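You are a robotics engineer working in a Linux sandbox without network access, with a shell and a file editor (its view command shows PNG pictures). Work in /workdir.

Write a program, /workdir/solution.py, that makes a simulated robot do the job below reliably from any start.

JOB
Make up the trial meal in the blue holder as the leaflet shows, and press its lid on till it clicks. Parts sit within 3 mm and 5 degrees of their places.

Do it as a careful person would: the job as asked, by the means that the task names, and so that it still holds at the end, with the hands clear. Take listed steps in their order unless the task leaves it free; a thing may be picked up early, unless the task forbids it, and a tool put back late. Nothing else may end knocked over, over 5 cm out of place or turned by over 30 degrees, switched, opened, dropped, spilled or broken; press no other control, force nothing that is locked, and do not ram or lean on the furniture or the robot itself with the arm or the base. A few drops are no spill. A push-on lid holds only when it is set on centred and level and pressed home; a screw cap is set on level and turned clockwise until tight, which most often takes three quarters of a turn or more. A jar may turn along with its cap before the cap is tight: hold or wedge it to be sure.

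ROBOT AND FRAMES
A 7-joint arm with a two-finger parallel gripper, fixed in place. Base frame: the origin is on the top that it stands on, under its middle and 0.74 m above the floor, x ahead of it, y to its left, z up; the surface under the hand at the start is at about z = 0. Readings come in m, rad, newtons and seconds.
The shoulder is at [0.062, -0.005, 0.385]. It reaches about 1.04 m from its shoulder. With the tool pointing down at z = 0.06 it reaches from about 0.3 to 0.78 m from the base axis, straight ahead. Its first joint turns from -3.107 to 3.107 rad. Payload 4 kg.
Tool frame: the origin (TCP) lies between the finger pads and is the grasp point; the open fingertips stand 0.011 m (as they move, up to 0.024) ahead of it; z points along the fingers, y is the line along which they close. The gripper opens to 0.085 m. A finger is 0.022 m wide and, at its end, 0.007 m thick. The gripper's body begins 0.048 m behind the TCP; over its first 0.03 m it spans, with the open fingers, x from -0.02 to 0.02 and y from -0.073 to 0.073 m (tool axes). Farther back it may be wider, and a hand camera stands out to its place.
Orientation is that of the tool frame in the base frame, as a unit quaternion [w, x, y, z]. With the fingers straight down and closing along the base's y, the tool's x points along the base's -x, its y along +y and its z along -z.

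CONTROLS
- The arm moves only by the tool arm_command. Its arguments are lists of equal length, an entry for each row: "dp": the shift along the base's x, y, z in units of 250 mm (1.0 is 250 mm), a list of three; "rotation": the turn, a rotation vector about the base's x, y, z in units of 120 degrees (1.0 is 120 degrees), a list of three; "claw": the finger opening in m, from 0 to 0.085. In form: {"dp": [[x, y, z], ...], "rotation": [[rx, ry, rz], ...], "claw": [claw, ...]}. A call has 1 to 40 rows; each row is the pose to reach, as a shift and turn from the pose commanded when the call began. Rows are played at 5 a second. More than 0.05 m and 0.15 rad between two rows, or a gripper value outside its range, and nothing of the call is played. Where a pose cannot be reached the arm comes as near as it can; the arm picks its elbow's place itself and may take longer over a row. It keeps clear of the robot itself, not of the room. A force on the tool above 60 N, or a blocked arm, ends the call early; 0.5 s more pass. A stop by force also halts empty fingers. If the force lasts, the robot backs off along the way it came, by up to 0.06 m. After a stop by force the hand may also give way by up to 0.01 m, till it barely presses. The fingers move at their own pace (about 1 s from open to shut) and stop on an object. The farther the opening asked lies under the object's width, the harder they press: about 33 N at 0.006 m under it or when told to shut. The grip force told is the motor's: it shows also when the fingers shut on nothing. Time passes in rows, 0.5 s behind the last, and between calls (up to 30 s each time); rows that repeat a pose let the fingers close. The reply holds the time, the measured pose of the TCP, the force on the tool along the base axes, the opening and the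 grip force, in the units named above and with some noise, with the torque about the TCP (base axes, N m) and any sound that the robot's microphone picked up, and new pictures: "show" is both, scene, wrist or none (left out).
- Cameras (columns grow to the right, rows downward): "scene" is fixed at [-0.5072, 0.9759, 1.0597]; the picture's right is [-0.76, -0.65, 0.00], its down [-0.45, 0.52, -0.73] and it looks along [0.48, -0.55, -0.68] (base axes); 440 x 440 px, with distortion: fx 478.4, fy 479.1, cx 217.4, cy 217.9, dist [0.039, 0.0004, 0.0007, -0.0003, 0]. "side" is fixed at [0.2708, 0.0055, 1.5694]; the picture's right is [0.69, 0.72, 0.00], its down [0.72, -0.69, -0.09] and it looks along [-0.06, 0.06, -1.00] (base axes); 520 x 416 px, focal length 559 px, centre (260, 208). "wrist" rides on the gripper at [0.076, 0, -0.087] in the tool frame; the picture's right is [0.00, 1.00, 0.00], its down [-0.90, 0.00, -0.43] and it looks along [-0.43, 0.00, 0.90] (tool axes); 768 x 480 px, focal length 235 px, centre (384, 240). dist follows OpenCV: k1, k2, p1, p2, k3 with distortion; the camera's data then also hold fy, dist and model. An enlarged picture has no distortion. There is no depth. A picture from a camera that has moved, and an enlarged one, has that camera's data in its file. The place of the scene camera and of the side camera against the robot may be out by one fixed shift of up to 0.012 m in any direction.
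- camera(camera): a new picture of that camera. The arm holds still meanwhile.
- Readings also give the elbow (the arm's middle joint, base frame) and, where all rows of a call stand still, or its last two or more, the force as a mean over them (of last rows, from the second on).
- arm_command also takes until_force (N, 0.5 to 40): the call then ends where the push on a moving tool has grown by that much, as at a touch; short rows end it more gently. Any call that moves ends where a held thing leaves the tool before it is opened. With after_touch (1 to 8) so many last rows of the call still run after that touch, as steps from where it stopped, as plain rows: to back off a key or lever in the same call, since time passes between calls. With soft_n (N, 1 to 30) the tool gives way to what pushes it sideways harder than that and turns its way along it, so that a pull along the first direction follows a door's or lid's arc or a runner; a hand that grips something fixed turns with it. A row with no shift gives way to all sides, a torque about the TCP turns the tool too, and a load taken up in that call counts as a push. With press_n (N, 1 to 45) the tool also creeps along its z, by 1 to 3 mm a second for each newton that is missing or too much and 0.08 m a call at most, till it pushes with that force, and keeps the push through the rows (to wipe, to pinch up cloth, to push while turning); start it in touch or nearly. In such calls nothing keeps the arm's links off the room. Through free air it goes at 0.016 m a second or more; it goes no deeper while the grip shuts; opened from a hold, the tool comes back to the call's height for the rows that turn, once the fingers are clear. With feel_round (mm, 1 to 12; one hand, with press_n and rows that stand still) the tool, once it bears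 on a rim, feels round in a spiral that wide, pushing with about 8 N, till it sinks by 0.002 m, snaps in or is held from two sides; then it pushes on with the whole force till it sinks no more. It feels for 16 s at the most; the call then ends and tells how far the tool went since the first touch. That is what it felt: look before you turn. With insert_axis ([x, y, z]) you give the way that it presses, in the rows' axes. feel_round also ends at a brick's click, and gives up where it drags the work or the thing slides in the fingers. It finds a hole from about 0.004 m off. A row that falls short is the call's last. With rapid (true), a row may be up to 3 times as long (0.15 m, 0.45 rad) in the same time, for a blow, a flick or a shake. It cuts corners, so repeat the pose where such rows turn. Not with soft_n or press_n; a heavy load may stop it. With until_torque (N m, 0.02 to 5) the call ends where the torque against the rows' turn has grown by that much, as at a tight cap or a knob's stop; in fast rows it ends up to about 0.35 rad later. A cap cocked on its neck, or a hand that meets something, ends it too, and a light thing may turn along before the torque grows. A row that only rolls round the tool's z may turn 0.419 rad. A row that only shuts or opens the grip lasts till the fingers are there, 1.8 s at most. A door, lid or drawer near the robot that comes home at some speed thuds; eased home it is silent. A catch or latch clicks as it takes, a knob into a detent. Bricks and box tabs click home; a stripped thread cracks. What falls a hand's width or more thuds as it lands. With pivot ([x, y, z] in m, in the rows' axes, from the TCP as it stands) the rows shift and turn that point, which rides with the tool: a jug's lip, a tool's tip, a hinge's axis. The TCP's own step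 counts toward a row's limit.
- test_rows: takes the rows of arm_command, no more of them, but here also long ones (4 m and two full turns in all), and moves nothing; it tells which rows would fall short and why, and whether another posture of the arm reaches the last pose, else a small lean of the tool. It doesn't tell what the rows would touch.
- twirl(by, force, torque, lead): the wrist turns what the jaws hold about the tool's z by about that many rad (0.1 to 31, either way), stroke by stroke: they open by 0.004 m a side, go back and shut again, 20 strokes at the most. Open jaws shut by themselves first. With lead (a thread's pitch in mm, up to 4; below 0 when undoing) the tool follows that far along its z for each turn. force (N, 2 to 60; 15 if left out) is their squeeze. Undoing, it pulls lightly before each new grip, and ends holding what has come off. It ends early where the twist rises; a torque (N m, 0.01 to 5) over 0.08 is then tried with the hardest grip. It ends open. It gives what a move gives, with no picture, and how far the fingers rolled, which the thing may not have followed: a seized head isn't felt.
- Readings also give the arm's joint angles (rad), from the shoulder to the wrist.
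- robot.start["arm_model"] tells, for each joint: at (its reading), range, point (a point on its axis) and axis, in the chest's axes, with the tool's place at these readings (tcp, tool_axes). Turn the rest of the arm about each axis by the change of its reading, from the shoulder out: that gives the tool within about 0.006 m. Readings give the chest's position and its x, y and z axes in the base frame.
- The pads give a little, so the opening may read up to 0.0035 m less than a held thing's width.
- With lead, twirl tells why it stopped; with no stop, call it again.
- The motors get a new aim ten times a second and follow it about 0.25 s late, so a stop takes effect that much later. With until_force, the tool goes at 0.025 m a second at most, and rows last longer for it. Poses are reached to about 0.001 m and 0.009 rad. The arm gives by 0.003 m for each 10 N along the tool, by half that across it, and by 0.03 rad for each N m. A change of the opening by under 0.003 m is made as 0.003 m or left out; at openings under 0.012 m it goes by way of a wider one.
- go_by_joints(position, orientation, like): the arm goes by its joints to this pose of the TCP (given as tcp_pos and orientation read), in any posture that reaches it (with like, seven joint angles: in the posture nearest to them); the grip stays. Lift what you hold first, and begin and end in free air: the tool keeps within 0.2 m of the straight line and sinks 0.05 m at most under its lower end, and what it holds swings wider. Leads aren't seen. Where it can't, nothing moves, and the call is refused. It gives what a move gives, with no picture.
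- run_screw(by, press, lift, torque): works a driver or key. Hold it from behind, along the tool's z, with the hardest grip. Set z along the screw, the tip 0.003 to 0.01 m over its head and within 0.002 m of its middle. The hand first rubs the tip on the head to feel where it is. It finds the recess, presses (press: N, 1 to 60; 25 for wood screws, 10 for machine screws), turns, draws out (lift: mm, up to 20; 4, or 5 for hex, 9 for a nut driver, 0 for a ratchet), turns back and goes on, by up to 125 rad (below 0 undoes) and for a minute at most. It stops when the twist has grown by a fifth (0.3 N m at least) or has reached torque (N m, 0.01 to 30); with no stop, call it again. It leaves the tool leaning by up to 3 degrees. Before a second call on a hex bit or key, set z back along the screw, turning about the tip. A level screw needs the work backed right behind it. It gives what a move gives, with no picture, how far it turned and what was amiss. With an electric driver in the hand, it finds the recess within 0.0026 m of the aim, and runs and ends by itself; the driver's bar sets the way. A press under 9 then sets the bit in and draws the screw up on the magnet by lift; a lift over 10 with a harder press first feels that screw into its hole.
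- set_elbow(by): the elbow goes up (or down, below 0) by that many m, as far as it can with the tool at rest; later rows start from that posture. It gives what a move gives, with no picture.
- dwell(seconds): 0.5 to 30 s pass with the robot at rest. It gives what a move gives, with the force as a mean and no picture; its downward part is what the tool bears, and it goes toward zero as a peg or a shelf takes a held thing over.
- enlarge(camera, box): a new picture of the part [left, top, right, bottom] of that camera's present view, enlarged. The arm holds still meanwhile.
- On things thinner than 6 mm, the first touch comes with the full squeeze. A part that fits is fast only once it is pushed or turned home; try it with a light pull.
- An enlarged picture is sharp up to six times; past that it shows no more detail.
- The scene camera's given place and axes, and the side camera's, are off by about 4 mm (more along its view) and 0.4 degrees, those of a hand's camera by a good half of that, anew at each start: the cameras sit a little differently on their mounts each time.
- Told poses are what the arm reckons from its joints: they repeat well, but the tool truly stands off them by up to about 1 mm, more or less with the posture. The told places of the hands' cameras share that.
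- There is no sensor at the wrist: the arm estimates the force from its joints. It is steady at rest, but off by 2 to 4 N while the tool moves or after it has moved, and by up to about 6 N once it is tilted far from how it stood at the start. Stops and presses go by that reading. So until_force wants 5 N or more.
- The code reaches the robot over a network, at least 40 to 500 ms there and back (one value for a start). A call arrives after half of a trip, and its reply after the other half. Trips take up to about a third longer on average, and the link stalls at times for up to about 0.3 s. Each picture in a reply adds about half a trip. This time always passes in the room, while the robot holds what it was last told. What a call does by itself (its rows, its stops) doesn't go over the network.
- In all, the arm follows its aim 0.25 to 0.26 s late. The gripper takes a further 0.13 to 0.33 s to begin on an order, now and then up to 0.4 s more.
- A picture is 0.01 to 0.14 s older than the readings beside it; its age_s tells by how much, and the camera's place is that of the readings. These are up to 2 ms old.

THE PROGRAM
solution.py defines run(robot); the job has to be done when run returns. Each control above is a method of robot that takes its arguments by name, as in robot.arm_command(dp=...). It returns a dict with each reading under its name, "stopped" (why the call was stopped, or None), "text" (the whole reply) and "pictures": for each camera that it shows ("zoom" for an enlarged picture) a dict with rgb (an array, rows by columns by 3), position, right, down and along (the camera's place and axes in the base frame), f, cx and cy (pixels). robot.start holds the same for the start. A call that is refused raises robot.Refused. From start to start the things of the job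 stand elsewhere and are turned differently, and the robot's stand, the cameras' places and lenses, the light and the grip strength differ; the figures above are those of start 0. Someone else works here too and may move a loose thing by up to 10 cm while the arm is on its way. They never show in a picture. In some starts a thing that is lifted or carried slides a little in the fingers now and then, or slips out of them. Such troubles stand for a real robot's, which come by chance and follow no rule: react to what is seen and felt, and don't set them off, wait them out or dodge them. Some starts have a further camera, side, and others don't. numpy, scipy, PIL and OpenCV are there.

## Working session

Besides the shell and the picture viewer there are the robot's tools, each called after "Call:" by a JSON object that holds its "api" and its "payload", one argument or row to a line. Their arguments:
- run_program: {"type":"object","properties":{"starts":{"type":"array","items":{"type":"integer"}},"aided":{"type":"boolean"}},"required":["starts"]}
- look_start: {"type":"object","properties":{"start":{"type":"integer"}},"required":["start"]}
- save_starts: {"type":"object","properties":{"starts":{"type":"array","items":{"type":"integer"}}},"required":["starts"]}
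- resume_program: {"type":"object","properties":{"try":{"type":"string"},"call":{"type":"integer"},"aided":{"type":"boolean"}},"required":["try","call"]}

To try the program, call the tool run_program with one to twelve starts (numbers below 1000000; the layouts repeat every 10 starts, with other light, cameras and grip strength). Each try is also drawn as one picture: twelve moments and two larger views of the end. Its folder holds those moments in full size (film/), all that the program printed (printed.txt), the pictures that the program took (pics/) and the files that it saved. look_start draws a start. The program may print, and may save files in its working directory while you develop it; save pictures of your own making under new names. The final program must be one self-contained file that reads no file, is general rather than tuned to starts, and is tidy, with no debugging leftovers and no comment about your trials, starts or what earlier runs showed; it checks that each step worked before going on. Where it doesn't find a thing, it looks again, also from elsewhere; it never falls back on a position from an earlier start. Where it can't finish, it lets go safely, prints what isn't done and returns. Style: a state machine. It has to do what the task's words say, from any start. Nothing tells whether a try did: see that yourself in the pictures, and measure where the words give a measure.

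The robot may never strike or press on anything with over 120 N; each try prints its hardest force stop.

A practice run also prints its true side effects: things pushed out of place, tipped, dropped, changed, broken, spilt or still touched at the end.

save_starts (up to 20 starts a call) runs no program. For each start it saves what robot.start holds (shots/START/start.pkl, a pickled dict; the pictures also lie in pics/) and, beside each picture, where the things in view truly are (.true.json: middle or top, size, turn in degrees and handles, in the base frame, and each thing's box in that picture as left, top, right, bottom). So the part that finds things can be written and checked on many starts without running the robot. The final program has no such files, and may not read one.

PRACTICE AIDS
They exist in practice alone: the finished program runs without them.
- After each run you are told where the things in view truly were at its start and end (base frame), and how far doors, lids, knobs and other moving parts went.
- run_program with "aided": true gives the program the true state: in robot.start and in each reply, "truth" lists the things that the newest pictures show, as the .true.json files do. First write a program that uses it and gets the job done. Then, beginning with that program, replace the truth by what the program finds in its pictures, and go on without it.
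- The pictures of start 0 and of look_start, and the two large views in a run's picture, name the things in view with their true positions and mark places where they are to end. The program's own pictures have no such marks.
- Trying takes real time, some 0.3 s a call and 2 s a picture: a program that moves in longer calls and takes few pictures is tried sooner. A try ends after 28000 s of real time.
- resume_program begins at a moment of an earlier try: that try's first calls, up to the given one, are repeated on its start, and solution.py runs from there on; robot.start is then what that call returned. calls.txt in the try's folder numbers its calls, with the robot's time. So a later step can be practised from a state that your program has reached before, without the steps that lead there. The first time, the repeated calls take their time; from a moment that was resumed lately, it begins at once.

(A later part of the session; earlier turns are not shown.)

```bash
cd /workdir; cat dev/hooks.py dev/build.sh dev/sh.sh dev/x.py dev/m63.py dev/fake.py dev/lib.py dev/final.py; ls runs | tail -20; ls dev
```

```text
# ======================= development hooks (not part of the final program) =======================
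import pickle as _pk, sys as _sys, traceback as _tb, json as _json, os as _os, time as _time
np.set_printoptions(precision=4, suppress=True, linewidth=250)
_LOG = open('log.txt', 'w', buffering=1)
_S = dict(n=0, state='', t=0.0, job=None, truth=None)
def log(*a): print(f"{_S['t']:6.1f}", *a, file=_LOG)
class _Spy:
    def __init__(s, r): s.r = r; s.start = r.start; s.Refused = r.Refused; s.calls = 0
    def __getattr__(s, name):
        f = getattr(s.r, name)
        def call(**kw):
            s.calls += 1
            try: o = f(**kw)
            except s.Refused as e:
                log('REFUSED', name, e); raise
            _S['t'] = o.get('time_s', _S['t'])
            if 'truth' in o: _S['truth'] = o['truth']
            if name in ('arm_command', 'go_by_joints'):
                extra = {k: v for k, v in kw.items() if k not in ('dp', 'rotation', 'claw', 'like', 'position', 'orientation')}
                log(f'  #{s.calls}', name[:3], len(kw.get('dp', [])), extra or '', o['tcp_pos'], 'w', o['gripper_width'], o['grip_force'], 'F', o['wrist_force'], 'q', np.round(o['joint angles'], 2).tolist(), (o['stopped'] or '')[:70], o.get('heard', ''), 'REACH' if 'out of reach' in o['text'] else '')
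            for cam, p in o.get('pictures', {}).items():
                j = _S['job']; c = j.scene; n = f"p{s.calls:04d}_{_S['state']}"
                cv2.imwrite(n + '.png', p['rgb'][..., ::-1], [cv2.IMWRITE_PNG_COMPRESSION, 1])
                _pk.dump(dict(pic={k: v for k, v in p.items() if k != 'rgb'}, truth=o.get('truth'), shift=j.camera.shift, error=j.camera.error.copy(), white=j.camera.white, pose=j.arm.pose, width=j.arm.reading['gripper_width'],
                              food=j.piece.food.name if j.piece else None, foot=j.piece.foot.copy() if j.piece else None, slot=j.slot, spot=j.spot, load=None if j.load is None else (j.load.foot.copy(), j.load.yaw, j.load.lean),
                              holder=c.holder, tray=c.tray, lid=c.lid, leaflet=c.leaflet, t=_S['t']), open(n + '.pkl', 'wb'))
                log(f'  #{s.calls} PIC', n)
            return o
        return call
def _near(name, p):
    T = [t for t in (_S['truth'] or []) if name in t['name']]
    if not T or p is None: return ''
    t = min(T, key=lambda t: apart(t['centre'], p))
    return f"err {np.round((np.array(p[:2]) - t['centre'][:2]) * 1000, 1)} z {t['foot_top_z'][0]} tilt {t['tilt']} yaw {t['yaw']}"
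def _uv(p, slot, c): return np.round(((p - slot) @ turn(c.tray[3]))[:2] * 1000, 1).tolist()
def _wrap(name):
    f = getattr(Job, name)
    def state(self):
        c = self.scene
        _S['state'], _S['job'] = name, self; log('STATE', name, (self.piece.food.name, self.piece.foot) if self.piece else ''); c0 = _time.process_time()
        try: return f(self)
        except Trouble as e:
            log('TROUBLE', name, e); raise
        finally:
            if name in ('begin', 'survey', 'search'):
                log(' holder', c.holder, 'err', self.camera.error, 'leaflet', c.leaflet, 'tray', c.tray, 'lid', c.lid, 'mats', [(m.centre, np.round(m.half, 3)) for m in c.mats])
                for p in c.loose: log('   ', p.food.name, p.foot, round(float(p.score), 3), _near(p.food.name, p.foot))
            if name == 'inspect' and self.seated:
                log(' tray', np.round(local(c.tray[:3], c.holder)[:2] * 1000, 1), round(np.degrees(wrap(c.tray[3] - c.holder[3])), 1), _near('tray', c.tray))
                log(' inside', len(c.inside), ' '.join(f"{fd.name[0]}{k}{_uv(p.foot, s, c)}{'' if p.score > 0.6 else '?%.2f' % p.score}" for fd in RECIPE for k, (s, p) in enumerate(c.filling(fd)) if p))
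            if name == 'fetch_food' and self.piece:
                log(' piece', self.piece.foot, np.round(self.piece.tilt, 2), _near(self.piece.food.name, self.piece.foot), 'grip', self.arm.opening, self.arm.reading['grip_force'], 'lean', round(np.degrees(self.arm.pose[4])), 'foot', self.load and self.load.foot)
            if _time.process_time() - c0 > 3: log(' cpu', round(_time.process_time() - c0, 1))
    state.__name__ = name
    setattr(Job, name, state)
for _n in 'begin survey search fetch_tray seat_tray inspect fetch_food place_food put_aside nudge fetch_lid press_lid check_lid recover finish'.split():
    if hasattr(Job, _n): _wrap(_n)
def _tap(cls, name, show):
    f = getattr(cls, name)
    def g(*a, **k):
        r = f(*a, **k); log('  ', name, show(r, *a)); return r
    setattr(cls, name, g)
_tap(Job, 'slide', lambda r, *a: np.round(r * 1000, 1))
_tap(Job, 'lower_flat', lambda r, *a: round(r * 1000, 1))
_tap(Job, 'carry_food', lambda r, j, spot: f"off {_uv(spot, j.slot, j.scene) if j.slot is not None else spot} drop {1000 * ((r[:3] + hand_axes(r) @ j.load.foot)[2] - spot[2]):.1f} hd {np.degrees(wrap(r[3] - j.scene.holder[3])):.0f} lean {np.degrees(r[4]):.0f}")
_ff = fit_flat
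def fit_flat(views, flat, place, *a):
    r = _ff(views, flat, place, *a)
    if _S['state'] != 'inspect': log('   fit', flat.name, np.round((r[0] - place)[:2] * 1000, 1), round(float(r[1]), 2), _near(flat.name, r[0]))
    return r
_rf = red_food
def red_food(views, foot):
    r = _rf(views, foot)
    T = [t for t in (_S['truth'] or []) if 'meatball' in t['name'] or 'gravy' in t['name']]
    log('   red_food', r.name, 'truth', T and min(T, key=lambda t: apart(t['centre'], foot))['name'], 'scores', round(fit_piece(views, MEATBALL, foot).score, 2), round(fit_tilted(views, GRAVY, foot).score, 2), 'redness', round(float(redness(views, foot + UP * 0.016)), 3))
    return r
_run = run
def run(robot):
    try: _run(_Spy(robot))
    except Exception:
        log(_tb.format_exc()); print(_tb.format_exc()[-900:])


def resumed(robot, meta):
    """A job in the state of an earlier try (for experiments)."""
    Camera.__init__ = lambda self, start: None
    j = Job(robot); c = j.scene; _S['job'] = j
    j.camera.shift, j.camera.error, j.camera.white = (np.array(meta[k]) for k in ('shift', 'error', 'white'))
    j.camera.white = j.camera.white.astype(np.float32)
    c.holder, c.tray, c.lid, c.leaflet = (None if meta[k] is None else np.array(meta[k]) for k in ('holder', 'tray', 'lid', 'leaflet'))
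    j.seated = True; j.arm.claw = meta['width']
    return j
#!/bin/bash
# dev build (with hooks, and optionally an experiment file) or final build
cd /workdir
join() { for f in src/[0-9]*.py; do cat $f; [ $f != src/7_job.py ] && echo && echo; done | cat -s | awk 'NF==0{b++; next} {if(b){print ""; if($0 ~ /^(def |class |@|# ---)/ && prev !~ /^# ---/ || prev ~ /^    / && $0 ~ /^[A-Z#]/) print ""}; b=0; print; prev=$0}'; }
if [ "$1" = final ]; then join > solution.py; else
{ join; cat dev/hooks.py; [ -n "$1" ] && cat $1; } > solution.py; fi
python3 -m py_compile solution.py && wc -l solution.py
#!/bin/bash
# short view of a log: last 'inside' entries only
grep -v '  #' $1/log.txt | grep -v "^ *[0-9.]*     " | grep -v "STATE inspect\|STATE place_food\| tray \[\| cpu \| holder \[" | sed -E "s/array\(//; s/\]\)\)/]/; s/frozen //; s/ +/ /g" | awk '/ inside /{s=$1" in "$3; for(i=4;i<NF;i+=2){k=substr($i,1,2); v=$i $(i+1); t=v; gsub(/[a-z][0-9]\[|\].*/,"",t); split(t,a,","); if(!(k in X) || (a[1]-X[k])^2+(a[2]-Y[k])^2>1.5 || v ~ /\?/) s=s" "v; X[k]=a[1]; Y[k]=a[2]}; print s; next} {print}' | cut -c1-170
META={'shift': [0.0011998486001514458, -0.0001513998486001514, -9.999999999996123e-05], 'error': [0.0006761000402767538, -0.0006184487457298704, 0.005941921588035583, 0.003502606044914022, -0.0005125253433790254, 0.0003001546903629603], 'white': [0.8966480493545532, 1.0321100950241089, 1.0706896781921387], 'holder': [0.2400437779522221, 0.20060358929966127, 0.0, -1.5688228831606237], 'tray': [0.2400437779522221, 0.20060358929966127, 0.008, -1.5688228831606237], 'lid': [0.3037230484784507, -0.03036843390931418, 0.0, -0.032933141405613764], 'leaflet': [0.4847718041490142, 0.28359723511166157, 0.0, -1.7627825445142729], 'width': 0.035}
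def _run(robot):
    j=resumed(robot,META); c=j.scene; arm=j.arm
    j.inspect()
    for extra in (0,0.003):
        j.slot,j.piece=c.filling(MEATBALL)[5]; j.piece.sure=True
        gap=j.slot-j.piece.foot; aim=j.slot+gap/np.linalg.norm(gap)*extra
        first,last,away,width=c.shove(j.piece,j.slot); log('plan',first,last,width,'rel',local(first[:3]+hand_axes(first)[:,2]*tip(width),np.r_[j.piece.middle,c.tray[3]]),np.degrees(wrap(first[3]-c.tray[3])))
        last[:3]+=aim-j.slot; away=last; j.piece.foot=j.piece.foot
        arm.grip(width); j.move(raised(first, HOVER_HEIGHT + tip(width) - first[2]))
        arm.follow(arm.line(raised(first, 0.028)), exact=True); j.descend(raised(first, 0.004)); arm.play(raised(first, [0.002, 0.001, 0, 0]))
        j.picture(around(j.piece.middle,0.035)); log(near_ball(j))
        arm.touch(last, 8.0, 0.0015)
        j.picture(around(j.piece.middle,0.035)); log(near_ball(j))
        arm.play(raised(away, [0, 0, 0.001, 0.003, 0.008])); j.let_go(width); j.inspect(); log(near_ball(j))
def near_ball(j):
    return min([t for t in _S['truth'] if 'meatball' in t['name']],key=lambda t:apart(t['centre'],j.slot))
META={'shift': [0.0011998486001514458, -0.0001513998486001514, -9.999999999996123e-05], 'error': [0.0006761000402767538, -0.0006184487457298704, 0.005941921588035583, 0.003502606044914022, -0.0005125253433790254, 0.0003001546903629603], 'white': [0.8966480493545532, 1.0321100950241089, 1.0706896781921387], 'holder': [0.2400437779522221, 0.20060358929966127, 0.0, -1.5688228831606237], 'tray': [0.2400437779522221, 0.20060358929966127, 0.008, -1.5688228831606237], 'lid': [0.3037230484784507, -0.03036843390931418, 0.0, -0.032933141405613764], 'leaflet': [0.4847718041490142, 0.28359723511166157, 0.0, -1.7627825445142729], 'width': 0.035}
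"""Logic test with a kinematic robot and true perception."""
from lib import *
import whole as W
LEAF={}
for d in glob.glob('/workdir/runs/01[45]_start3?'):
    LEAF[int(d[-1])]=list(metas(d+'/p*.pkl'))[-1]['leaflet']
MATS=pickle.load(open('/workdir/dev/mats.pkl','rb')) if os.path.exists('/workdir/dev/mats.pkl') else {}
class Fake:
    class Refused(Exception): pass
    def __init__(s,L,seed):
        s.rng=np.random.default_rng(seed); s.start=pickle.load(open(f'/workdir/shots/{L}/start.pkl','rb')); s.L=L
        s.p=np.array(s.start['tcp_pos']); s.R=rotation_of(s.start); s.w=0.085; s.held=None; s.rows=0; s.calls=0
        s.pieces=[]
        T=list({(t['name'],tuple(t['centre'])):t for m in list(metas(glob.glob(f'/workdir/runs/01[45]_start3{L}')[0]+'/p*.pkl'))[:11] for t in m['truth']}.values())
        for t in T:
            f=next((f for f in RECIPE if f.name in t['name']),None)
            if f and all(apart(t['centre'],q.foot)>0.01 for q in s.pieces): s.pieces.append(Piece(f,np.r_[t['centre'][:2],t['centre'][2]-f.height/2]))
            if 'tray' in t['name']: s.tray=np.r_[t['centre'][:2],0,np.radians(t['yaw'])]
            if 'lid' in t['name']: s.lid=np.r_[t['centre'][:2],0,np.radians(t['yaw'])]
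    def reading(s,**k):
        f=10 if s.held is not None else 0
        return dict(tcp_pos=list(s.p),orientation=list(np.roll(Rotation.from_matrix(s.R).as_quat(),1)),gripper_width=s.w,grip_force=f,stopped=None,text='',heard='snap',**{'joint angles':[0]*7},**k)
    def arm_command(s,dp,rotation,claw,**o):
        dp=np.array(dp)*0.25; R=Rotation.from_rotvec(np.array(rotation)*np.radians(120)); s.rows+=len(dp); s.calls+=1
        assert np.linalg.norm(np.diff(np.r_[[[0,0,0]],dp],axis=0),axis=1).max()<0.05
        RR=Rotation.concatenate([Rotation.identity(),R]); assert (RR[1:]*RR[:-1].inv()).magnitude().max()<0.15
        s.p=s.p+dp[-1]; s.R=R[-1].as_matrix()@s.R; c=claw[-1]; j=s.job
        if s.held is None and c<s.w-1e-4 and s.p[2]<0.08:
            st=s.state
            if st=='fetch_tray' and c==0: s.held='tray'; s.w=0.004
            elif st=='fetch_lid' and c==0: s.held='lid'; s.w=0.022
            elif st=='fetch_food' and c<2*j.piece.food.radius:
                s.held=min(s.pieces,key=lambda q:apart(q.foot,j.piece.foot)); s.off=(s.held.foot-s.p)@s.R; s.w=c+0.003
            else: s.w=c
        elif s.held is not None and c>s.w:
            if isinstance(s.held,Piece):
                f=s.p+s.R@s.off; lv=0.012 if j.seated and j.scene.in_holder(Piece(None,f)) else 0
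                s.drops.append((s.held.food.name[0],round((f[2]-lv)*1000),round(np.degrees(j.arm.pose[4]))))
                s.held.foot=np.r_[f[:2]+s.rng.normal(0,s.noise,2),lv]
            s.held=None; s.w=c
        elif s.held is None: s.w=c
        r=s.reading()
        if s.state=='nudge' and o and abs(dp[-1][2])<1e-4:
            q=min(s.pieces,key=lambda q:apart(q.foot,j.piece.foot)); n=dp[-1]/np.linalg.norm(dp[-1]); q.foot=q.foot+dp[-1]-0.002*n
        if o and s.state in('seat_tray','press_lid'): s.p[2]+=0.004; r=s.reading(); r['stopped']='force'
        return r
def go(L,seed,noise=0.0006):
    r=Fake(L,seed); r.noise=noise; r.drops=[]; j=r.job=Job(r); sc=j.scene; h=holder_of(L)
    copy=lambda q:Piece(q.food,q.foot+np.r_[r.rng.normal(0,0.0003,2),0])
    j.enlarged=lambda box:None; j.slide=lambda *a:0.0
    class P: 
        cell=0.0025; u,v=np.arange(-.64,.64,cell),np.arange(-.48,.48,cell); points=put(np.stack(np.broadcast_arrays(u,v[:,None],0.0),-1),h)
    W.plain_table=lambda p:np.ones(p.points.shape[:2],bool); W.tray_way_round=lambda v,p:p; W.red_food=lambda v,foot:min(r.pieces,key=lambda q:apart(q.foot,foot)).food
    W.fit_flat=lambda v,b,p,*a:(p,1.0); W.shows=lambda v,p:True; W.rim_shows=lambda *a:True; W.fit_tilted=lambda v,f,foot:Piece(f,foot,0.0)
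    W.find_contents=lambda v,t:[copy(q) for q in r.pieces if sc.in_holder(q)]
    W.fit_piece=lambda v,f,foot,*a:copy(min(r.pieces,key=lambda q:apart(q.foot,foot)))
    def stock(*a,**k):
        sc.loose=[copy(q) for q in r.pieces if not(j.seated and sc.in_holder(q))]; sc.table=P; sc.lid=r.lid; sc.mats=MATS.get(L,[])
        if not j.seated: sc.tray=r.tray
        return j.inspect if j.seated else j.decide
    j.take_stock=stock
    j.refresh=lambda v,c,half:[p for p in sc.loose if apart(p.foot,c)<half]
    def begin():
        j.arm.rise(0.42-j.arm.at[2]); j.sweep(); sc.holder=h; sc.leaflet=LEAF[L]; return stock()
    state=begin; seq=[]; t0=time.time(); n=0
    while state is not None and n<4 and len(seq)<int(os.environ.get('N',150)):
        r.state=state.__name__; seq.append(r.state)
        if os.environ.get('V'): print(r.state, j.piece and (j.piece.food.name,j.piece.foot),j.slot,j.spot,flush=True)
        try: state=state()
        except Trouble as e: print('  TROUBLE',r.state,e,j.piece and (j.piece.food.name,j.piece.foot),j.arm.pose); state=j.recover; n+=1
    print(L,len(r.pieces),'rows',r.rows,'calls',r.calls,'nudges',seq.count('nudge'),'aside',seq.count('put_aside'),' '.join(f'{a}{b}/{c}' for a,b,c in r.drops),f'{time.time()-t0:.0f}s',flush=True)
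    return j
if __name__=='__main__':
    for L in sys.argv[1:]: go(int(L),0)
import sys,glob,pickle,json,time,re
sys.path.insert(0,'/workdir/dev')
src=''.join(open(f).read() for f in sorted(glob.glob('/workdir/src/[0-9]*.py')))
open('/workdir/dev/whole.py','w').write(src)
from whole import *
from mont import mont
from geo import L
np.set_printoptions(precision=3,suppress=True,linewidth=200)
def truth_of(s):
    T={}
    for f in glob.glob(f'/workdir/shots/{s%10}/pics/*.true.json'):
        for t in json.load(open(f))['things']: T[(t['name'],tuple(t['centre']))]=t
    return list(T.values())
HOLD={0:(.24,.2,-90),2:(.24,.2,-90),3:(.24,.2,-90),4:(.24,.15,-90),8:(.24,.15,-90),1:(.3111,-.0283,-135),7:(.3111,-.0283,-135),5:(.3818,.0424,-135),6:(.3818,.0424,-135),9:(.3818,.0424,-135)}
def holder_of(s): h=HOLD[s%10]; return np.array([h[0],h[1],0,np.radians(h[2])])
class Cam:
    def __init__(s,shift=0,e=None): s.shift=shift; s.error=np.zeros(6) if e is None else e; s.white=np.ones(3,np.float32)
def gray(m,lo,hi): return cv2.cvtColor((np.nan_to_num((m-lo)/(hi-lo)).clip(0,1)*255).astype(np.uint8),cv2.COLOR_GRAY2BGR)
def draw(v,body,sig=None,reach=0.003,usable=None,gamma=0.8):
    im=np.ascontiguousarray((255*(np.nan_to_num(v.rgb)/255)**gamma)[...,::-1].astype(np.uint8))
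    h=cv2.convexHull((v.pixels(body)*8-4).astype(np.int32)); cv2.polylines(im,[h],True,(0,255,255),1,cv2.LINE_AA,3)
    if sig:
        for p in Outline(v,body,sig,reach,usable).found: cv2.circle(im,tuple((p*8-4).astype(int)),12,(255,0,255),-1,cv2.LINE_AA,3)
    return im
import os
CAL2=pickle.load(open('/workdir/dev/cal2.pkl','rb')) if os.path.exists('/workdir/dev/cal2.pkl') else {}
def loadp(f,error=None):
    if error is None: error=CAL2.get(os.path.dirname(f))
    d=pickle.load(open(f,'rb')); p=dict(d['pic']); p['rgb']=cv2.imread(f[:-4]+'.png')[...,::-1]
    c=Cam(d['shift'],d['error'] if error is None else error); c.white=d['white']; d['view']=View(p,c); d['file']=f; return d
def metas(pattern):
    for f in sorted(glob.glob(pattern)):
        d=pickle.load(open(f,'rb')); d['file']=f; yield d
def near(T,name,p):
    T=[t for t in T if name in t['name']]
    return min(T,key=lambda t:apart(t['centre'],p)) if T else None
FOODS={f.name:f for f in RECIPE}
def final_pics(run):
    """call number -> picture file, for a run of the final build"""
    calls=[int(l.split()[0]) for l in open(run+'/calls.txt') if 'enlarge' in l]
    return dict(zip(calls,sorted(glob.glob(run+'/pics/*_zoom.png'),key=lambda f:int(os.path.basename(f).split('_')[0]))))
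def final_view(f,cam=None):
    p=json.load(open(f[:-4]+'.json')); p['rgb']=cv2.imread(f)[...,::-1]; return View(p,cam or Cam())
def sheet(run,calls,cols=3,size=(520,330)):
    P=final_pics(run); ims=[]
    for n in calls:
        im=cv2.resize(cv2.imread(P[n]),size); cv2.putText(im,str(n),(5,25),0,0.9,(0,255,255),2); ims.append(im)
    ims+=[ims[0]*0]*(-len(ims)%cols)
    cv2.imwrite('/workdir/v/a.png',np.vstack([np.hstack(ims[i:i+cols]) for i in range(0,len(ims),cols)]))
def final_meta(run):
    s=int(run.split('start')[1]); P=final_pics(run); cam=Camera(pickle.load(open(f'/workdir/shots/{s}/start.pkl','rb')))
    V=[final_view(P[k],cam) for k in list(P)[:15]]; cam.white=white_of(V[:11]); h=holder_of(s); leaf=find_leaflet(V[:11],h)
    h,fit=fit_holder(V[11:14],V[14],h)
    lid=find_lid(Plan(V[:11],raised(h,0.005),WORK_AREA,0.0025,Scene(leaflet=leaf).blinds()))
    return cam,dict(shift=cam.shift.tolist(),error=cam.error.tolist(),white=cam.white.tolist(),holder=h.tolist(),tray=raised(h,HOLDER_FLOOR).tolist(),lid=lid.tolist(),leaflet=leaf.tolist(),width=0.035)
from lib import *
# true end state of aided runs, in the tray's frame
for d in sys.argv[1:]:
    M=[m for m in metas(d+'/p*_inspect.pkl')]+[m for m in metas(d+'/p*_check_lid.pkl')]; T=M[-1]['truth']; s=int(d.rstrip('/').split('start')[1]); h=holder_of(s)
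    tr=next(t for t in T if 'tray' in t['name']); fr=np.r_[tr['centre'][:2],0,h[3]]; out=[]; worst=0
    for f in RECIPE:
        for k,sl in enumerate(f.slots):
            t=near(T,f.name,put((*sl,0),fr))
            if t is None: out.append(f'{f.name[0]}{k} --'); continue
            e=(local(np.array(t['centre']),fr)[:2]-sl)*1000; worst=max(worst,np.hypot(*e)); out.append(f"{f.name[0]}{k}({e[0]:.1f},{e[1]:.1f})"+(f"t{t['tilt']}" if t['tilt']>1 else '')+('!!' if np.hypot(*e)>2.5 else ''))
    print(s,'tray',(local(fr[:3],h)[:2]*1000).round(1),f'worst {worst:.1f}',' '.join(out))
026_start42
027_start42
028_start42
029_start42
030_start42
031_start52
031_start53
031_start54
031_start55
031_start56
031_start57
031_start58
032_start59
032_start60
032_start61
032_start62
032_start63
032_start64
033_start63
035_start63
a1.py
a10.py
a2.py
a3.py
a4.py
a5.py
a6.py
a7.py
a8.py
a9.py
b1.py
b10.py
b11.py
b12.npy
b12.py
b13.py
b14.py
b15.py
b16.py
b17.py
b18.py
b19.py
b2.py
b3.py
b4.py
b5.py
b6.py
b7.py
b8.py
b9.py
build.sh
c1.py
cal.pkl
cal2.pkl
d1.py
d2.py
d3.py
e1.py
e2.py
e3.py
e4.py
e5.py
ed.py
explib.py
fake.py
final.py
final_032.py
geo.py
grips.py
hooks.py
lib.py
m1.py
m2.py
m63.py
mats.pkl
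meta.py
mk_mats.py
mont.py
nud.py
old_whole.py
p0.py
p1.py
recal.py
s1.py
sh.sh
t1.py
t10.py
t11.py
t12.py
t13.py
t14.py
t15.py
t16.py
t17.py
t18.py
t19.py
t2.py
t3.py
t4.py
t5.py
t6.py
t7.py
t8.py
t9.py
top.py
whole.py
x.py
```

```bash
cd /workdir; ls runs | wc -l; grep -l "left the tool\|has lost" runs/*/log.txt runs/*/printed.txt 2>/dev/null | head -50; for f in runs/0[12]*/log.txt runs/031*/log.txt; do grep -H -B1 "TROUBLE.*\(left the tool\|has lost\|held\)" $f | grep -v TROUBLE | sed -E 's/ q \[.*\]//' | cut -c1-200; done; cat runs/032*/printed.txt | cut -c1-150 | uniq -c
```

```text
71
runs/015_start32/log.txt
runs/015_start34/log.txt
runs/015_start35/log.txt
runs/015_start39/log.txt
runs/016_start40/log.txt
runs/016_start41/log.txt
runs/021_start42/log.txt
runs/021_start46/log.txt
runs/021_start47/log.txt
runs/021_start50/log.txt
runs/021_start51/log.txt
runs/031_start52/log.txt
runs/009_start2/printed.txt
runs/015_start35/printed.txt
runs/016_start40/printed.txt
runs/016_start41/printed.txt
runs/021_start42/printed.txt
runs/021_start47/printed.txt
runs/021_start51/printed.txt
runs/031_start52/printed.txt
runs/032_start59/printed.txt
runs/032_start61/printed.txt
runs/032_start62/printed.txt
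runs/032_start63/printed.txt
runs/015_start35/log.txt- 292.2   #161 arm 19  [0.4139, 0.031, 0.0906] w 0.0252 0.1 F [-0.9, 1.0, 1.4] stopped in row 19: the held thing left the tool; the commanded pose is now the measured one  
runs/016_start40/log.txt- 511.2   #282 arm 6  [0.3415, -0.2696, 0.0697] w 0.0387 0.2 F [-0.3, 0.4, -1.3] stopped in row 3: the held thing left the tool; the commanded pose is   
--
runs/016_start40/log.txt- 680.2   #371 arm 6  [0.3383, -0.2732, 0.0681] w 0.0429 0.1 F [0.3, 0.0, -2.2] stopped in row 3: the held thing left the tool; the commanded pose is   
--
runs/016_start40/log.txt- 838.0   #452 arm 6  [0.3359, -0.2804, 0.0682] w 0.0429 0.1 F [-0.1, 1.9, -2.2] stopped in row 3: the held thing left the tool; the commanded pose is   
runs/016_start41/log.txt- 775.2   #392 arm 6  [0.4026, -0.1203, 0.0868] w 0.0264 0.1 F [-3.5, 0.1, -1.0] stopped in row 5: the held thing left the tool; the commanded pose is   
--
runs/016_start41/log.txt-1087.1   #544 arm 6  [0.3776, -0.1625, 0.0951] w 0.0412 0.1 F [-1.8, 1.9, -0.5] stopped in row 6: the held thing left the tool; the commanded pose is   
runs/021_start42/log.txt- 500.7   #221 arm 17  [0.2042, 0.2173, 0.0933] w 0.026 0.7 F [0.5, 1.2, 0.9]   
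--
runs/021_start42/log.txt- 861.0   #411 arm 24  [0.1547, -0.1664, 0.0917] w 0.0288 0.1 F [-0.2, -1.0, 1.0] stopped in row 7: the held thing left the tool; the commanded pose is   
--
runs/021_start42/log.txt- 951.6   #455 arm 24  [0.2048, -0.1331, 0.0916] w 0.0284 0.0 F [-1.5, -1.9, 0.6] stopped in row 7: the held thing left the tool; the commanded pose is   
runs/021_start47/log.txt- 659.2   #194 arm 23  [0.0379, -0.2343, 0.0898] w 0.0271 1.5 F [1.1, -1.6, 0.3] stopped in row 7: the held thing left the tool; the commanded pose is   
--
runs/021_start47/log.txt- 665.8   #196 arm 16  [0.4083, -0.121, 0.0901] w 0.0271 1.0 F [1.5, -1.8, 0.6]   
--
runs/021_start47/log.txt-1315.9   #474 arm 27  [0.1023, -0.2721, 0.0902] w 0.0304 0.0 F [0.6, -0.7, -0.3] stopped in row 13: the held thing left the tool; the commanded pose is  
runs/021_start51/log.txt- 577.4   #270 arm 21  [0.1341, -0.3122, 0.09] w 0.0256 0.0 F [-1.3, 1.4, -0.1] stopped in row 6: the held thing left the tool; the commanded pose is   
runs/031_start52/log.txt- 136.1   #72 arm 18  [0.3037, 0.6017, 0.0971] w 0.0253 0.1 F [-2.0, 2.4, 1.7] stopped in row 6: the held thing left the tool; the commanded pose is   
--
runs/031_start52/log.txt- 665.9   #346 arm 6  [0.1849, -0.1663, 0.0951] w 0.042 0.0 F [0.6, 1.2, 0.2] stopped in row 6: the held thing left the tool; the commanded pose is   
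--
runs/031_start52/log.txt- 752.6   #389 arm 17  [0.2779, 0.0512, 0.0958] w 0.0329 0.0 F [-0.4, -1.2, 1.6] stopped in row 11: the held thing left the tool; the commanded pose is  
      1 place_food: stopped in row 8: the held thing left the tool; the commanded pose is now the measured one
      1 place_food: stopped in row 22: the held thing left the tool; the commanded pose is now the measured one
     18 place_food: its place in the tray is taken
      1 Not done: a gravy pellet lies 62.3 mm off; a rice portion is missing; a rice portion is missing; a pea portion is missing; a pea portion is missing; a
      1 The meal is made up and closed.
      1 fetch_food: a meatball is not where it was
      1 fetch_food: stopped in row 6: the held thing left the tool; the commanded pose is now the measured one
      1 The meal is made up and closed.
      1 place_food: stopped in row 5: the held thing left the tool; the commanded pose is now the measured one
      1 fetch_food: stopped in row 6: the held thing left the tool; the commanded pose is now the measured one
      1 fetch_food: the fingers did not shut on a pea portion
      1 place_food: stopped in row 14: the held thing left the tool; the commanded pose is now the measured one
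      1 press_lid: stopped in row 6: the held thing left the tool; the commanded pose is now the measured one
      1 The meal is made up and closed.
      1 fetch_tray: stopped in row 6: the held thing left the tool; the commanded pose is now the measured one
      1 place_food: stopped in row 7: the held thing left the tool; the commanded pose is now the measured one
      1 fetch_food: a meatball is not where it was
      1 press_lid: the lid does not click
     16 inspect: the tray does not sit in the holder
      1 Not done: a meatball lies 3.6 mm off; the lid is not on.
      1 fetch_food: a meatball is not where it was
      1 The meal is made up and closed.
```

```bash
cd /workdir; cat dev/t3.py; cat dev/ed.py; for f in runs/031*/log.txt; do echo $f; sed -n '/STATE press_lid/,/STATE check_lid/p' $f | sed -E 's/ q \[[^]]*\]//' | cut -c1-200 | tail -9; done
```

```text
from lib import *
run=sys.argv[1]; L=int(run[-1]); P=final_pics(run); cam,M=final_meta(run); print(M); h=holder_of(L)
T={int(l.split()[0]):l.split()[1] for l in open(run+'/calls.txt')}
for k,f in P.items():
    v=final_view(f,cam)
    if apart(v.eye,h)>0.08 or not 0.25<v.eye[2]<0.45 or not 260<k<620: continue
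    tray,fit=fit_flat([v],FLAT_TRAY,raised(h,HOLDER_FLOOR),(0.01,0.005,0.002))
    if fit<0.5: continue
    sc=Scene(holder=tray*[1,1,0,1],tray=tray,inside=find_contents([v],tray))
    for piece in sc.inside:
        found = fit_piece([v], piece.food, piece.foot, tray[2] + TRAY_FLOOR, [(piece.food.signal.replace('grain','light'), 0.005), ("colour", 0.0025)]); piece.foot, piece.score = found.foot, found.score
    print(k,T[k],len(sc.inside),' '.join(f"{fd.name[0]}{i}{np.round(((p.foot-s)@turn(tray[3]))[:2]*1000,1).tolist()}".replace(' ','') for fd in RECIPE for i,(s,p) in enumerate(sc.filling(fd)) if p and apart(p.foot,s)>0.0015))
def sub(f,a,b):
    f='/workdir/src/'+f; s=open(f).read(); assert s.count(a)==1,(f,s.count(a),a); open(f,'w').write(s.replace(a,b))
runs/031_start52/log.txt
1164.0 STATE press_lid 
1168.0   #592 arm 17  [0.2411, 0.2113, 0.1173] w 0.022 22.6 F [-0.3, 0.6, 0.1]   
1169.4   #593 arm 4  [0.2412, 0.2113, 0.1012] w 0.022 22.7 F [0.1, -0.7, 1.4]   
1171.5   #594 arm 7 {'until_force': 6.0} [0.2409, 0.2114, 0.0764] w 0.022 22.9 F [-0.9, -0.3, 2.6] stopped in row 7: the force on the tool changed by as much as was aske  
1171.5    lower_flat 1.3
1173.2   #595 arm 8 {'until_force': 20} [0.241, 0.2115, 0.0752] w 0.022 23.1 F [-1.6, -1.4, 3.5] stopped in row 6: the force on the tool changed by as much as was aske snap 
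1174.4   #596 arm 3  [0.2411, 0.2115, 0.0751] w 0.0452 0.0 F [-1.5, -1.1, 1.6]   
1175.8   #597 arm 4  [0.241, 0.2116, 0.0916] w 0.0452 0.1 F [-1.6, 0.9, 2.7]   
1175.8 STATE check_lid 
runs/031_start53/log.txt
 826.4 STATE press_lid 
 830.2   #444 arm 16  [0.2397, 0.2105, 0.1178] w 0.022 25.0 F [-1.2, 0.0, -1.0]   
 831.5   #445 arm 4  [0.2393, 0.2101, 0.1014] w 0.022 24.7 F [-0.7, 1.2, 1.7]   
 833.6   #446 arm 7 {'until_force': 6.0} [0.2393, 0.2105, 0.0765] w 0.022 24.6 F [-1.3, -0.7, 2.6] stopped in row 7: the force on the tool changed by as much as was aske  
 833.6    lower_flat 1.2
 835.3   #447 arm 8 {'until_force': 20} [0.2397, 0.2107, 0.0752] w 0.022 24.4 F [-1.3, -1.0, 2.2] stopped in row 6: the force on the tool changed by as much as was aske snap 
 836.5   #448 arm 3  [0.2397, 0.2107, 0.0752] w 0.0448 0.0 F [-1.3, -0.5, 0.7]   
 837.8   #449 arm 4  [0.2395, 0.2107, 0.0917] w 0.0448 0.0 F [-1.4, -0.8, -0.9]   
 837.8 STATE check_lid 
runs/031_start54/log.txt
 904.9 STATE press_lid 
 909.1   #410 arm 17  [0.24, 0.1611, 0.1176] w 0.0221 23.9 F [-1.7, 2.2, 2.0]   
 910.8   #411 arm 4  [0.2402, 0.1611, 0.1012] w 0.0221 23.6 F [-0.3, 0.4, 2.2]   
 913.1   #412 arm 7 {'until_force': 6.0} [0.2405, 0.1615, 0.0765] w 0.0221 23.5 F [-2.2, 2.2, 1.8] stopped in row 7: the force on the tool changed by as much as was aske  
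 913.1    lower_flat 1.5
 915.0   #413 arm 8 {'until_force': 20} [0.2402, 0.1619, 0.0751] w 0.0221 24.0 F [-2.3, 2.7, 4.5] stopped in row 6: the force on the tool changed by as much as was aske snap 
 916.4   #414 arm 3  [0.2396, 0.1612, 0.0751] w 0.0452 0.1 F [-2.3, 2.6, 2.1]   
 918.0   #415 arm 4  [0.2404, 0.1619, 0.0911] w 0.0452 0.0 F [-0.5, -0.1, 2.5]   
 918.0 STATE check_lid 
runs/031_start55/log.txt
 831.5   #421 arm 4  [0.3888, 0.0491, 0.0999] w 0.022 30.0 F [1.3, 1.1, 0.6]   
 832.3   #422 arm 1  [0.3888, 0.0491, 0.0999] w 0.022 29.5 F [1.2, 1.0, 0.6]   
 833.8   #423 arm 4  [0.3884, 0.0491, 0.1008] w 0.022 29.5 F [1.0, 0.5, 0.6]   
 836.0   #424 arm 7 {'until_force': 6.0} [0.3883, 0.0491, 0.0756] w 0.022 29.7 F [1.0, 0.2, 2.9] stopped in row 7: the force on the tool changed by as much as was aske  
 836.0    lower_flat 1.1
 837.9   #425 arm 8 {'until_force': 20} [0.3879, 0.0488, 0.0744] w 0.022 29.3 F [0.5, 0.9, 1.6] stopped in row 6: the force on the tool changed by as much as was aske snap 
 839.5   #426 arm 3  [0.3887, 0.0488, 0.0744] w 0.0449 0.0 F [1.0, 0.6, 0.1]   
 841.0   #427 arm 4  [0.3885, 0.0493, 0.0915] w 0.0449 0.1 F [0.9, 0.1, -0.5]   
 841.0 STATE check_lid 
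runs/031_start56/log.txt
 829.3   #461 arm 4  [0.386, 0.0462, 0.1013] w 0.0219 31.2 F [-0.5, -0.1, 0.0]   
 830.1   #462 arm 1  [0.3863, 0.0462, 0.1015] w 0.0219 30.9 F [-0.4, -0.1, 0.0]   
 831.4   #463 arm 4  [0.3867, 0.0472, 0.1013] w 0.0219 30.5 F [0.0, 0.2, 0.0]   
 833.5   #464 arm 7 {'until_force': 6.0} [0.3861, 0.0474, 0.0764] w 0.0219 31.0 F [0.3, -0.4, 1.3] stopped in row 7: the force on the tool changed by as much as was aske  
 833.5    lower_flat 1.1
 835.3   #465 arm 8 {'until_force': 20} [0.3862, 0.0478, 0.0753] w 0.0219 30.6 F [0.0, 0.0, 0.7] stopped in row 6: the force on the tool changed by as much as was aske snap 
 837.5   #466 arm 3  [0.3862, 0.0478, 0.0753] w 0.0448 0.0 F [0.8, -0.3, -0.6]   
 838.8   #467 arm 4  [0.3861, 0.0471, 0.0918] w 0.0448 0.0 F [0.6, 0.4, 0.0]   
 838.8 STATE check_lid 
runs/031_start57/log.txt
 812.1 STATE press_lid 
 816.2   #414 arm 17  [0.3176, -0.0216, 0.1177] w 0.0219 23.9 F [0.1, -1.8, 0.0]   
 817.7   #415 arm 4  [0.3179, -0.022, 0.1018] w 0.0219 24.3 F [-2.0, -0.2, 0.8]   
 819.8   #416 arm 7 {'until_force': 6.0} [0.318, -0.0217, 0.0771] w 0.0219 24.1 F [-0.7, -0.3, 2.2] stopped in row 7: the force on the tool changed by as much as was aske  
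 819.8    lower_flat 1.4
 821.7   #417 arm 8 {'until_force': 20} [0.3183, -0.0218, 0.0757] w 0.0219 23.7 F [0.2, -1.3, 2.6] stopped in row 6: the force on the tool changed by as much as was aske snap 
 823.0   #418 arm 3  [0.3183, -0.0218, 0.0756] w 0.0452 0.2 F [0.4, -1.0, 0.2]   
 824.4   #419 arm 4  [0.3179, -0.0218, 0.0916] w 0.0452 0.0 F [-0.1, -1.1, -0.5]   
 824.4 STATE check_lid 
runs/031_start58/log.txt
1087.0 STATE press_lid 
1091.1   #525 arm 17  [0.2391, 0.1632, 0.1167] w 0.022 41.1 F [1.2, 0.0, -0.4]   
1092.7   #526 arm 4  [0.2389, 0.1627, 0.1009] w 0.022 40.4 F [1.4, 0.7, -0.8]   
1094.9   #527 arm 7 {'until_force': 6.0} [0.2392, 0.1626, 0.0762] w 0.022 40.9 F [1.7, -0.4, 1.4] stopped in row 7: the force on the tool changed by as much as was aske  
1094.9    lower_flat 1.4
1096.8   #528 arm 8 {'until_force': 20} [0.239, 0.1625, 0.075] w 0.022 40.6 F [1.3, 0.9, 2.0] stopped in row 6: the force on the tool changed by as much as was aske snap 
1098.1   #529 arm 3  [0.2382, 0.162, 0.0749] w 0.0448 0.1 F [1.5, 0.2, -0.4]   
1099.7   #530 arm 4  [0.2387, 0.162, 0.0917] w 0.0448 0.0 F [1.3, 0.5, -0.4]   
1099.7 STATE check_lid 
```

```bash
cd /workdir/dev; python3 final.py ../runs/031_start5? ../runs/021_start* 2>&1 | cut -c1-260; for L in 0 1 4 5; do python3 fake.py $L; done; sh sh.sh ../runs/031_start53 | head -80
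```

```text
52 tray [-1.  1.] worst 2.1 m0(0.3,-1.0) m1(-0.3,-1.0) m2(0.0,-1.0) m3(0.3,-2.0) m4(0.7,-1.0) m5(1.0,-1.0) g0(1.3,0.0) g1(-0.3,0.0) g2(0.0,-1.0) r0(-0.0,-0.8) r1(0.0,-0.2) p0(2.0,-0.7) p1(1.0,-0.3) p2(0.0,-0.0)
53 tray [0. 0.] worst 2.0 m0(1.3,-1.0) m1(0.7,-1.0) m2(0.0,-1.0) m3(0.3,1.0) m4(-1.3,0.0) m5(-1.0,-1.0) g0(0.3,0.0) g1(-0.3,-1.0) g2(0.0,-1.0) r0(-0.0,0.2) r1(0.0,0.8) p0(2.0,0.3) p1(-1.0,0.7) p2(1.0,1.0)
54 tray [0. 0.] worst 2.4 m0(0.3,-1.0) m1(0.7,-1.0) m2(-0.0,0.0) m3(-0.7,-1.0) m4(0.7,0.0) m5(-1.0,-1.0) g0(1.3,-2.0) g1(-0.3,0.0) g2(1.0,-1.0) r0(-0.0,-0.8) r1(0.0,-0.2) p0(1.0,-0.7) p1(0.0,-0.3) p2(-0.0,1.0)
55 tray [-1.3  0.4] worst 2.0 m0(0.3,0.2) m1(-0.6,-0.5) m2(0.2,-0.5)t105 m3(1.0,0.9) m4(0.9,-0.5) m5(0.2,-0.5) g0(1.7,0.6) g1(0.9,-0.1) g2(0.2,-0.1) r0(-0.6,-0.4) r1(0.8,-1.0) p0(0.6,-1.9) p1(-0.1,-0.2) p2(-0.1,-0.7)
56 tray [ 0.8 -0.3] worst 1.7 m0(-0.4,-0.5) m1(0.1,0.2) m2(0.9,0.2) m3(-1.1,-1.2) m4(-0.6,0.9) m5(0.2,0.9) g0(1.0,-0.1) g1(0.9,-0.1) g2(0.2,-0.1) r0(0.1,0.3) r1(0.8,0.4) p0(0.6,-0.5) p1(0.6,0.5) p2(1.3,0.7)
57 tray [0.6 0.4] worst 1.5 m0(0.3,0.2) m1(0.1,0.2) m2(0.9,0.2) m3(0.3,0.2) m4(-0.6,-0.5) m5(-0.5,0.2) g0(1.0,-0.1) g1(0.9,-0.1) g2(-0.5,-0.8) r0(-0.6,1.0) r1(0.1,1.1) p0(-1.5,0.2) p1(-0.8,0.5) p2(-0.8,-0.0)
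58 tray [-1. -1.] worst 1.7 m0(-0.7,0.0) m1(0.7,-1.0) m2(1.0,0.0) m3(1.3,1.0) m4(1.7,0.0) m5(-0.0,-1.0) g0(1.3,1.0) g1(-0.3,0.0) g2(-0.0,0.0) r0(-0.0,0.2) r1(1.0,0.8) p0(-1.0,-0.7) p1(1.0,0.7) p2(1.0,-0.0)
42 tray [-1. -1.] worst 1.3 m0(0.3,0.0) m1(-0.3,-1.0) m2(0.0,0.0) m3(0.3,0.0) m4(-0.3,0.0) m5(0.0,0.0) g0(0.3,0.0) g1(-1.3,0.0) g2(1.0,0.0) r0(-0.0,0.2) r1(0.0,-0.2) p0(0.0,0.3) p1(0.0,0.7) p2(0.0,-0.0)
43 tray [1. 1.] worst 490.3 m0(0.3,-1.0) m1(-0.3,0.0) m2(0.0,-1.0) m3(0.3,1.0) m4(-1.3,-1.0) m5(32.0,-1.0)!! g0(446.3,203.0)!! g1(379.7,203.0)!! g2(413.0,203.0)!! r0(326.0,19.2)!! r1(326.0,-35.2)!! p0(-38.0,159.3)!! p1(-38.0,86.7)!! p2(-38.0,123.0)!!
44 tray [0. 0.] worst 506.1 m0(-5.7,-165.0)!! m1(-72.3,-165.0)!! m2(-39.0,-165.0)!! m3(-129.7,-148.0)!! m4(-72.3,-199.0)!! m5(-39.0,-199.0)!! g0(503.3,53.0)!! g1(436.7,53.0)!! g2(470.0,53.0)!! r0(331.0,-17.8)!! r1(331.0,-72.2)!! p0(19.0,183.3)!! p1(19.0,110.7)
45 tray [-0.6 -0.3] worst 1.7 m0(0.3,0.2) m1(0.1,0.2) m2(-0.5,-1.2)t105 m3(0.3,1.6) m4(0.1,-1.2) m5(0.2,-0.5) g0(1.0,-0.1) g1(1.6,-0.8) g2(0.2,-0.1) r0(0.1,0.3) r1(0.1,-0.3) p0(0.6,-0.5) p1(0.6,0.5) p2(-0.1,-0.7)
46 tray [-0.6 -0.3] worst 1.5 m0(-0.4,-0.5) m1(0.1,0.2) m2(0.9,0.2) m3(-0.4,-0.5) m4(0.1,-1.2) m5(0.9,0.2) g0(0.3,-0.8) g1(0.1,-0.8) g2(0.9,0.6) r0(0.1,0.3) r1(0.1,-0.3) p0(-0.8,-0.5) p1(0.6,0.5) p2(1.3,-0.7)
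47 tray [0.6 0.4] worst 1.6 m0(-0.4,0.9) m1(-0.6,-0.5) m2(0.9,0.2) m3(0.3,1.6) m4(0.1,-1.2) m5(0.9,0.2) g0(-0.4,1.4) g1(-1.3,0.6) g2(0.2,-0.1) r0(0.1,0.3) r1(0.8,0.4) p0(0.6,-0.5) p1(-0.1,-0.2) p2(0.6,-0.0)
Traceback (most recent call last):
  File "/workdir/dev/final.py", line 4, in <module>
    M=[m for m in metas(d+'/p*_inspect.pkl')]+[m for m in metas(d+'/p*_check_lid.pkl')]; T=M[-1]['truth']; s=int(d.rstrip('/').split('start')[1]); h=holder_of(s)
                                                                                           ~^^^^
IndexError: list index out of range
The meal is made up and closed.
0 14 rows 2211 calls 279 nudges 8 aside 0 m3/0 m3/0 m3/0 m1/0 m3/0 m13/0 g1/0 g7/0 g9/0 r5/16 r3/4 p1/16 p1/16 p13/16 25s
The meal is made up and closed.
1 14 rows 2724 calls 369 nudges 17 aside 0 m4/-6 m3/4 m3/0 m1/0 m3/0 m13/0 g1/4 g9/12 g9/0 r5/16 r3/8 p1/20 p1/20 p12/12 24s
The meal is made up and closed.
4 14 rows 2517 calls 317 nudges 12 aside 0 m3/-6 m2/8 m3/8 m0/0 m2/0 m12/0 g0/8 g9/16 g10/8 r4/16 r3/12 p23/25 p0/25 p12/16 22s
The meal is made up and closed.
5 14 rows 2329 calls 306 nudges 11 aside 0 m7/-18 m2/16 m3/-6 m0/-6 m2/0 m12/0 g0/8 g7/0 g9/0 r2/8 r1/0 p1/8 p1/4 p11/4 27s
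 0.0 STATE begin 
 76.3 STATE fetch_food ('pea portion', [0.2385, 0.2361, 0. ]
 95.8 piece [0.236 0.238 0.008] [0. 0.] err [-0. -0.] z 0.057 tilt 0 yaw 0.0 grip 0.0316 4.3 lean 0 foot [-0.0001 0. 0.0349]
 95.8 STATE put_aside ('pea portion', [0.236, 0.238, 0.008]
 102.5 carry_food off [0.37 0.2305 0. ] drop 0.5 hd 120 lean 0
 108.8 STATE fetch_tray 
 121.8 STATE seat_tray 
 131.2 lower_flat 0.0
136.1 in 0
 136.1 STATE fetch_food ('meatball', [0.2736, 0.7052, 0. ]
 146.3 red_food meatball truth meatball scores 0.92 0.9 redness 0.312
 159.3 piece [0.2729 0.7113 0. ] [0. 0.] err [-0.1 0.3] z 0.058 tilt 1 yaw -142.0 grip 0.0281 6.8 lean -6 foot [-0.0014 0. 0.0391]
 163.1 carry_food off [0.0, 0.0] drop 4.5 hd -180 lean -6
 163.1 slide 0.0
172.5 in 1 m0[1.5,0.0]
 172.5 STATE fetch_food ('meatball', [0.1661, 0.7174, 0. ]
 183.4 red_food meatball truth meatball scores 0.98 0.87 redness 0.327
 196.4 piece [0.1627 0.7244 0. ] [0. 0.] err [-1.3 0.4] z 0.058 tilt 0 yaw 70.0 grip 0.0284 8.4 lean 4 foot [0.0011 0. 0.039 ]
 203.0 carry_food off [0.0, 0.0] drop 2.5 hd 135 lean 4
 203.0 slide 0.2
212.7 in 2 m1[1.2,-0.5]
 212.7 STATE fetch_food ('meatball', [0.5341, 0.5159, 0. ]
 222.0 red_food meatball truth meatball scores 0.79 0.65 redness 0.326
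 230.6 piece [0.5363 0.5209 0. ] [0. 0.] err [ 0.3 -0.1] z 0.058 tilt 0 yaw 55.0 grip 0.0281 5.6 lean 0 foot [0.0007 0. 0.0396]
 234.2 carry_food off [0.0, 0.0] drop 2.5 hd 150 lean 0
 234.2 slide 0.2
243.7 in 3 m2[0.0,-0.5]
 243.7 STATE fetch_food ('meatball', [0.3638, 0.6154, 0. ]
 250.0 red_food meatball truth meatball scores 0.99 0.86 redness 0.312
 264.3 piece [0.3621 0.617 0.01 ] [0. 0.] err [0.1 0. ] z 0.058 tilt 0 yaw -109.0 grip 0.0304 12.5 lean 0 foot [0.0006 0. 0.0335]
 267.7 carry_food off [23.0, 0.0] drop 0.5 hd 90 lean -0
 267.7 slide 0.2
275.8 in 4 m3[23.5,-0.7]
 275.8 STATE nudge ('meatball', [0.2767, 0.2594, 0.012 ]
297.5 in 4 m3[1.2,1.7]
 297.5 STATE fetch_food ('meatball', [0.384, 0.553, 0. ]
 305.3 red_food meatball truth meatball scores 0.95 0.78 redness 0.317
 317.2 piece [0.383 0.5543 0.01 ] [0. 0.] err [-0. 0.3] z 0.058 tilt 1 yaw -142.0 grip 0.0291 9.4 lean 0 foot [0.0001 0. 0.0391]
 324.8 carry_food off [0.0, 0.0] drop 2.5 hd 90 lean 0
 324.8 slide -0.2
333.0 in 5 m4[0.4,0.0]
 333.0 STATE fetch_food ('meatball', [0.329 , 0.5628, 0. ]
 341.1 red_food meatball truth meatball scores 0.98 0.9 redness 0.327
 350.4 piece [0.3273 0.5656 0.01 ] [0. 0.] err [0.3 0.6] z 0.058 tilt 1 yaw 166.0 grip 0.0281 7.9 lean 0 foot [0. 0. 0.0395]
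 353.7 carry_food off [0.0, 0.0] drop 12.5 hd 90 lean 0
 353.7 slide -0.3
360.9 in 6 m5[-0.3,0.1]
 360.9 STATE fetch_food ('gravy pellet', [ 0.1663, -0.2251, 0. ]
 375.1 red_food gravy pellet truth gravy pellet scores 0.84 0.98 redness 0.437
 383.4 piece [ 0.1641 -0.2237 0.01 ] [0. 0.] err [0.1 0.3] z 0.058 tilt 0 yaw 168.0 grip 0.0272 5.1 lean 8 foot [0.0017 0. 0.0319]
 388.2 carry_food off [26.0, 0.0] drop 0.5 hd 90 lean 8
 388.2 slide 2.7
 388.2 STATE put_aside ('gravy pellet', [ 0.1641, -0.2237, 0.01 ]
 397.0 carry_food off [1.3, -93.3] drop 0.5 hd 165 lean 8
407.6 in 6
 407.6 STATE fetch_food ('gravy pellet', [0.1098, 0.2797, 0. ]
 429.4 piece [0.1095 0.2794 0. ] [0. 0.] err [0.5 0.4] z 0.059 tilt 0 yaw -42.0 grip 0.0272 5.2 lean 0 foot [-0.0004 0. 0.0318]
 432.9 carry_food off [26.0, 0.0] drop 0.5 hd 90 lean 0
 432.9 slide 0.2
440.5 in 7 g0[25.1,-0.3]
 440.5 STATE nudge ('gravy pellet', [0.2031, 0.257 , 0.012 ]
466.0 in 7 g0[0.2,0.2]
 466.0 STATE fetch_food ('gravy pellet', [ 0.4086, -0.1669, 0. ]
 474.3 red_food gravy pellet truth gravy pellet scores 0.7 1.0 redness 0.415
 483.1 piece [ 0.4086 -0.1647 0. ] [0. 0.] err [ 0.6 -0.7] z 0.058 tilt 0 yaw -128.0 grip 0.0268 4.6 lean 0 foot [-0.0007 0. 0.0351]
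 489.4 carry_food off [0.0, 0.0] drop 6.5 hd 90 lean 0
 489.4 slide -0.4
497.1 in 8 g1[-0.3,-1.1]
 497.1 STATE fetch_food ('gravy pellet', [ 0.4589, -0.2818, 0. ]
 506.7 red_food gravy pellet truth gravy pellet scores 0.73 0.97 redness 0.401
 515.5 piece [ 0.4601 -0.2815 0. ] [0. 0.] err [ 0.1 -0.5] z 0.058 tilt 0 yaw -118.0 grip 0.0272 5.0 lean 0 foot [0.0005 0. 0.0356]
 525.7 carry_food off [0.0, 0.0] drop 8.5 hd 90 lean 0
 525.7 slide 0.4
533.7 in 9 g2[-0.0,-0.8]
 533.7 STATE fetch_food ('rice portion', [ 0.2311, -0.1575, 0. ]
 554.4 piece [ 0.2331 -0.1575 0.01 ] [0. 0.] err [ 0.1 -0.5] z 0.058 tilt 0 yaw -144.0 grip 0.0448 4.8 lean 12 foot [0.0036 0. 0.038 ]
 560.4 carry_food off [0.0, 0.0] drop 3.5 hd 105 lean 12
 560.4 slide -0.2
567.8 in 10 r0[0.2,0.1]
 567.8 STATE fetch_food ('rice portion', [ 0.0513, -0.2505, 0. ]
```

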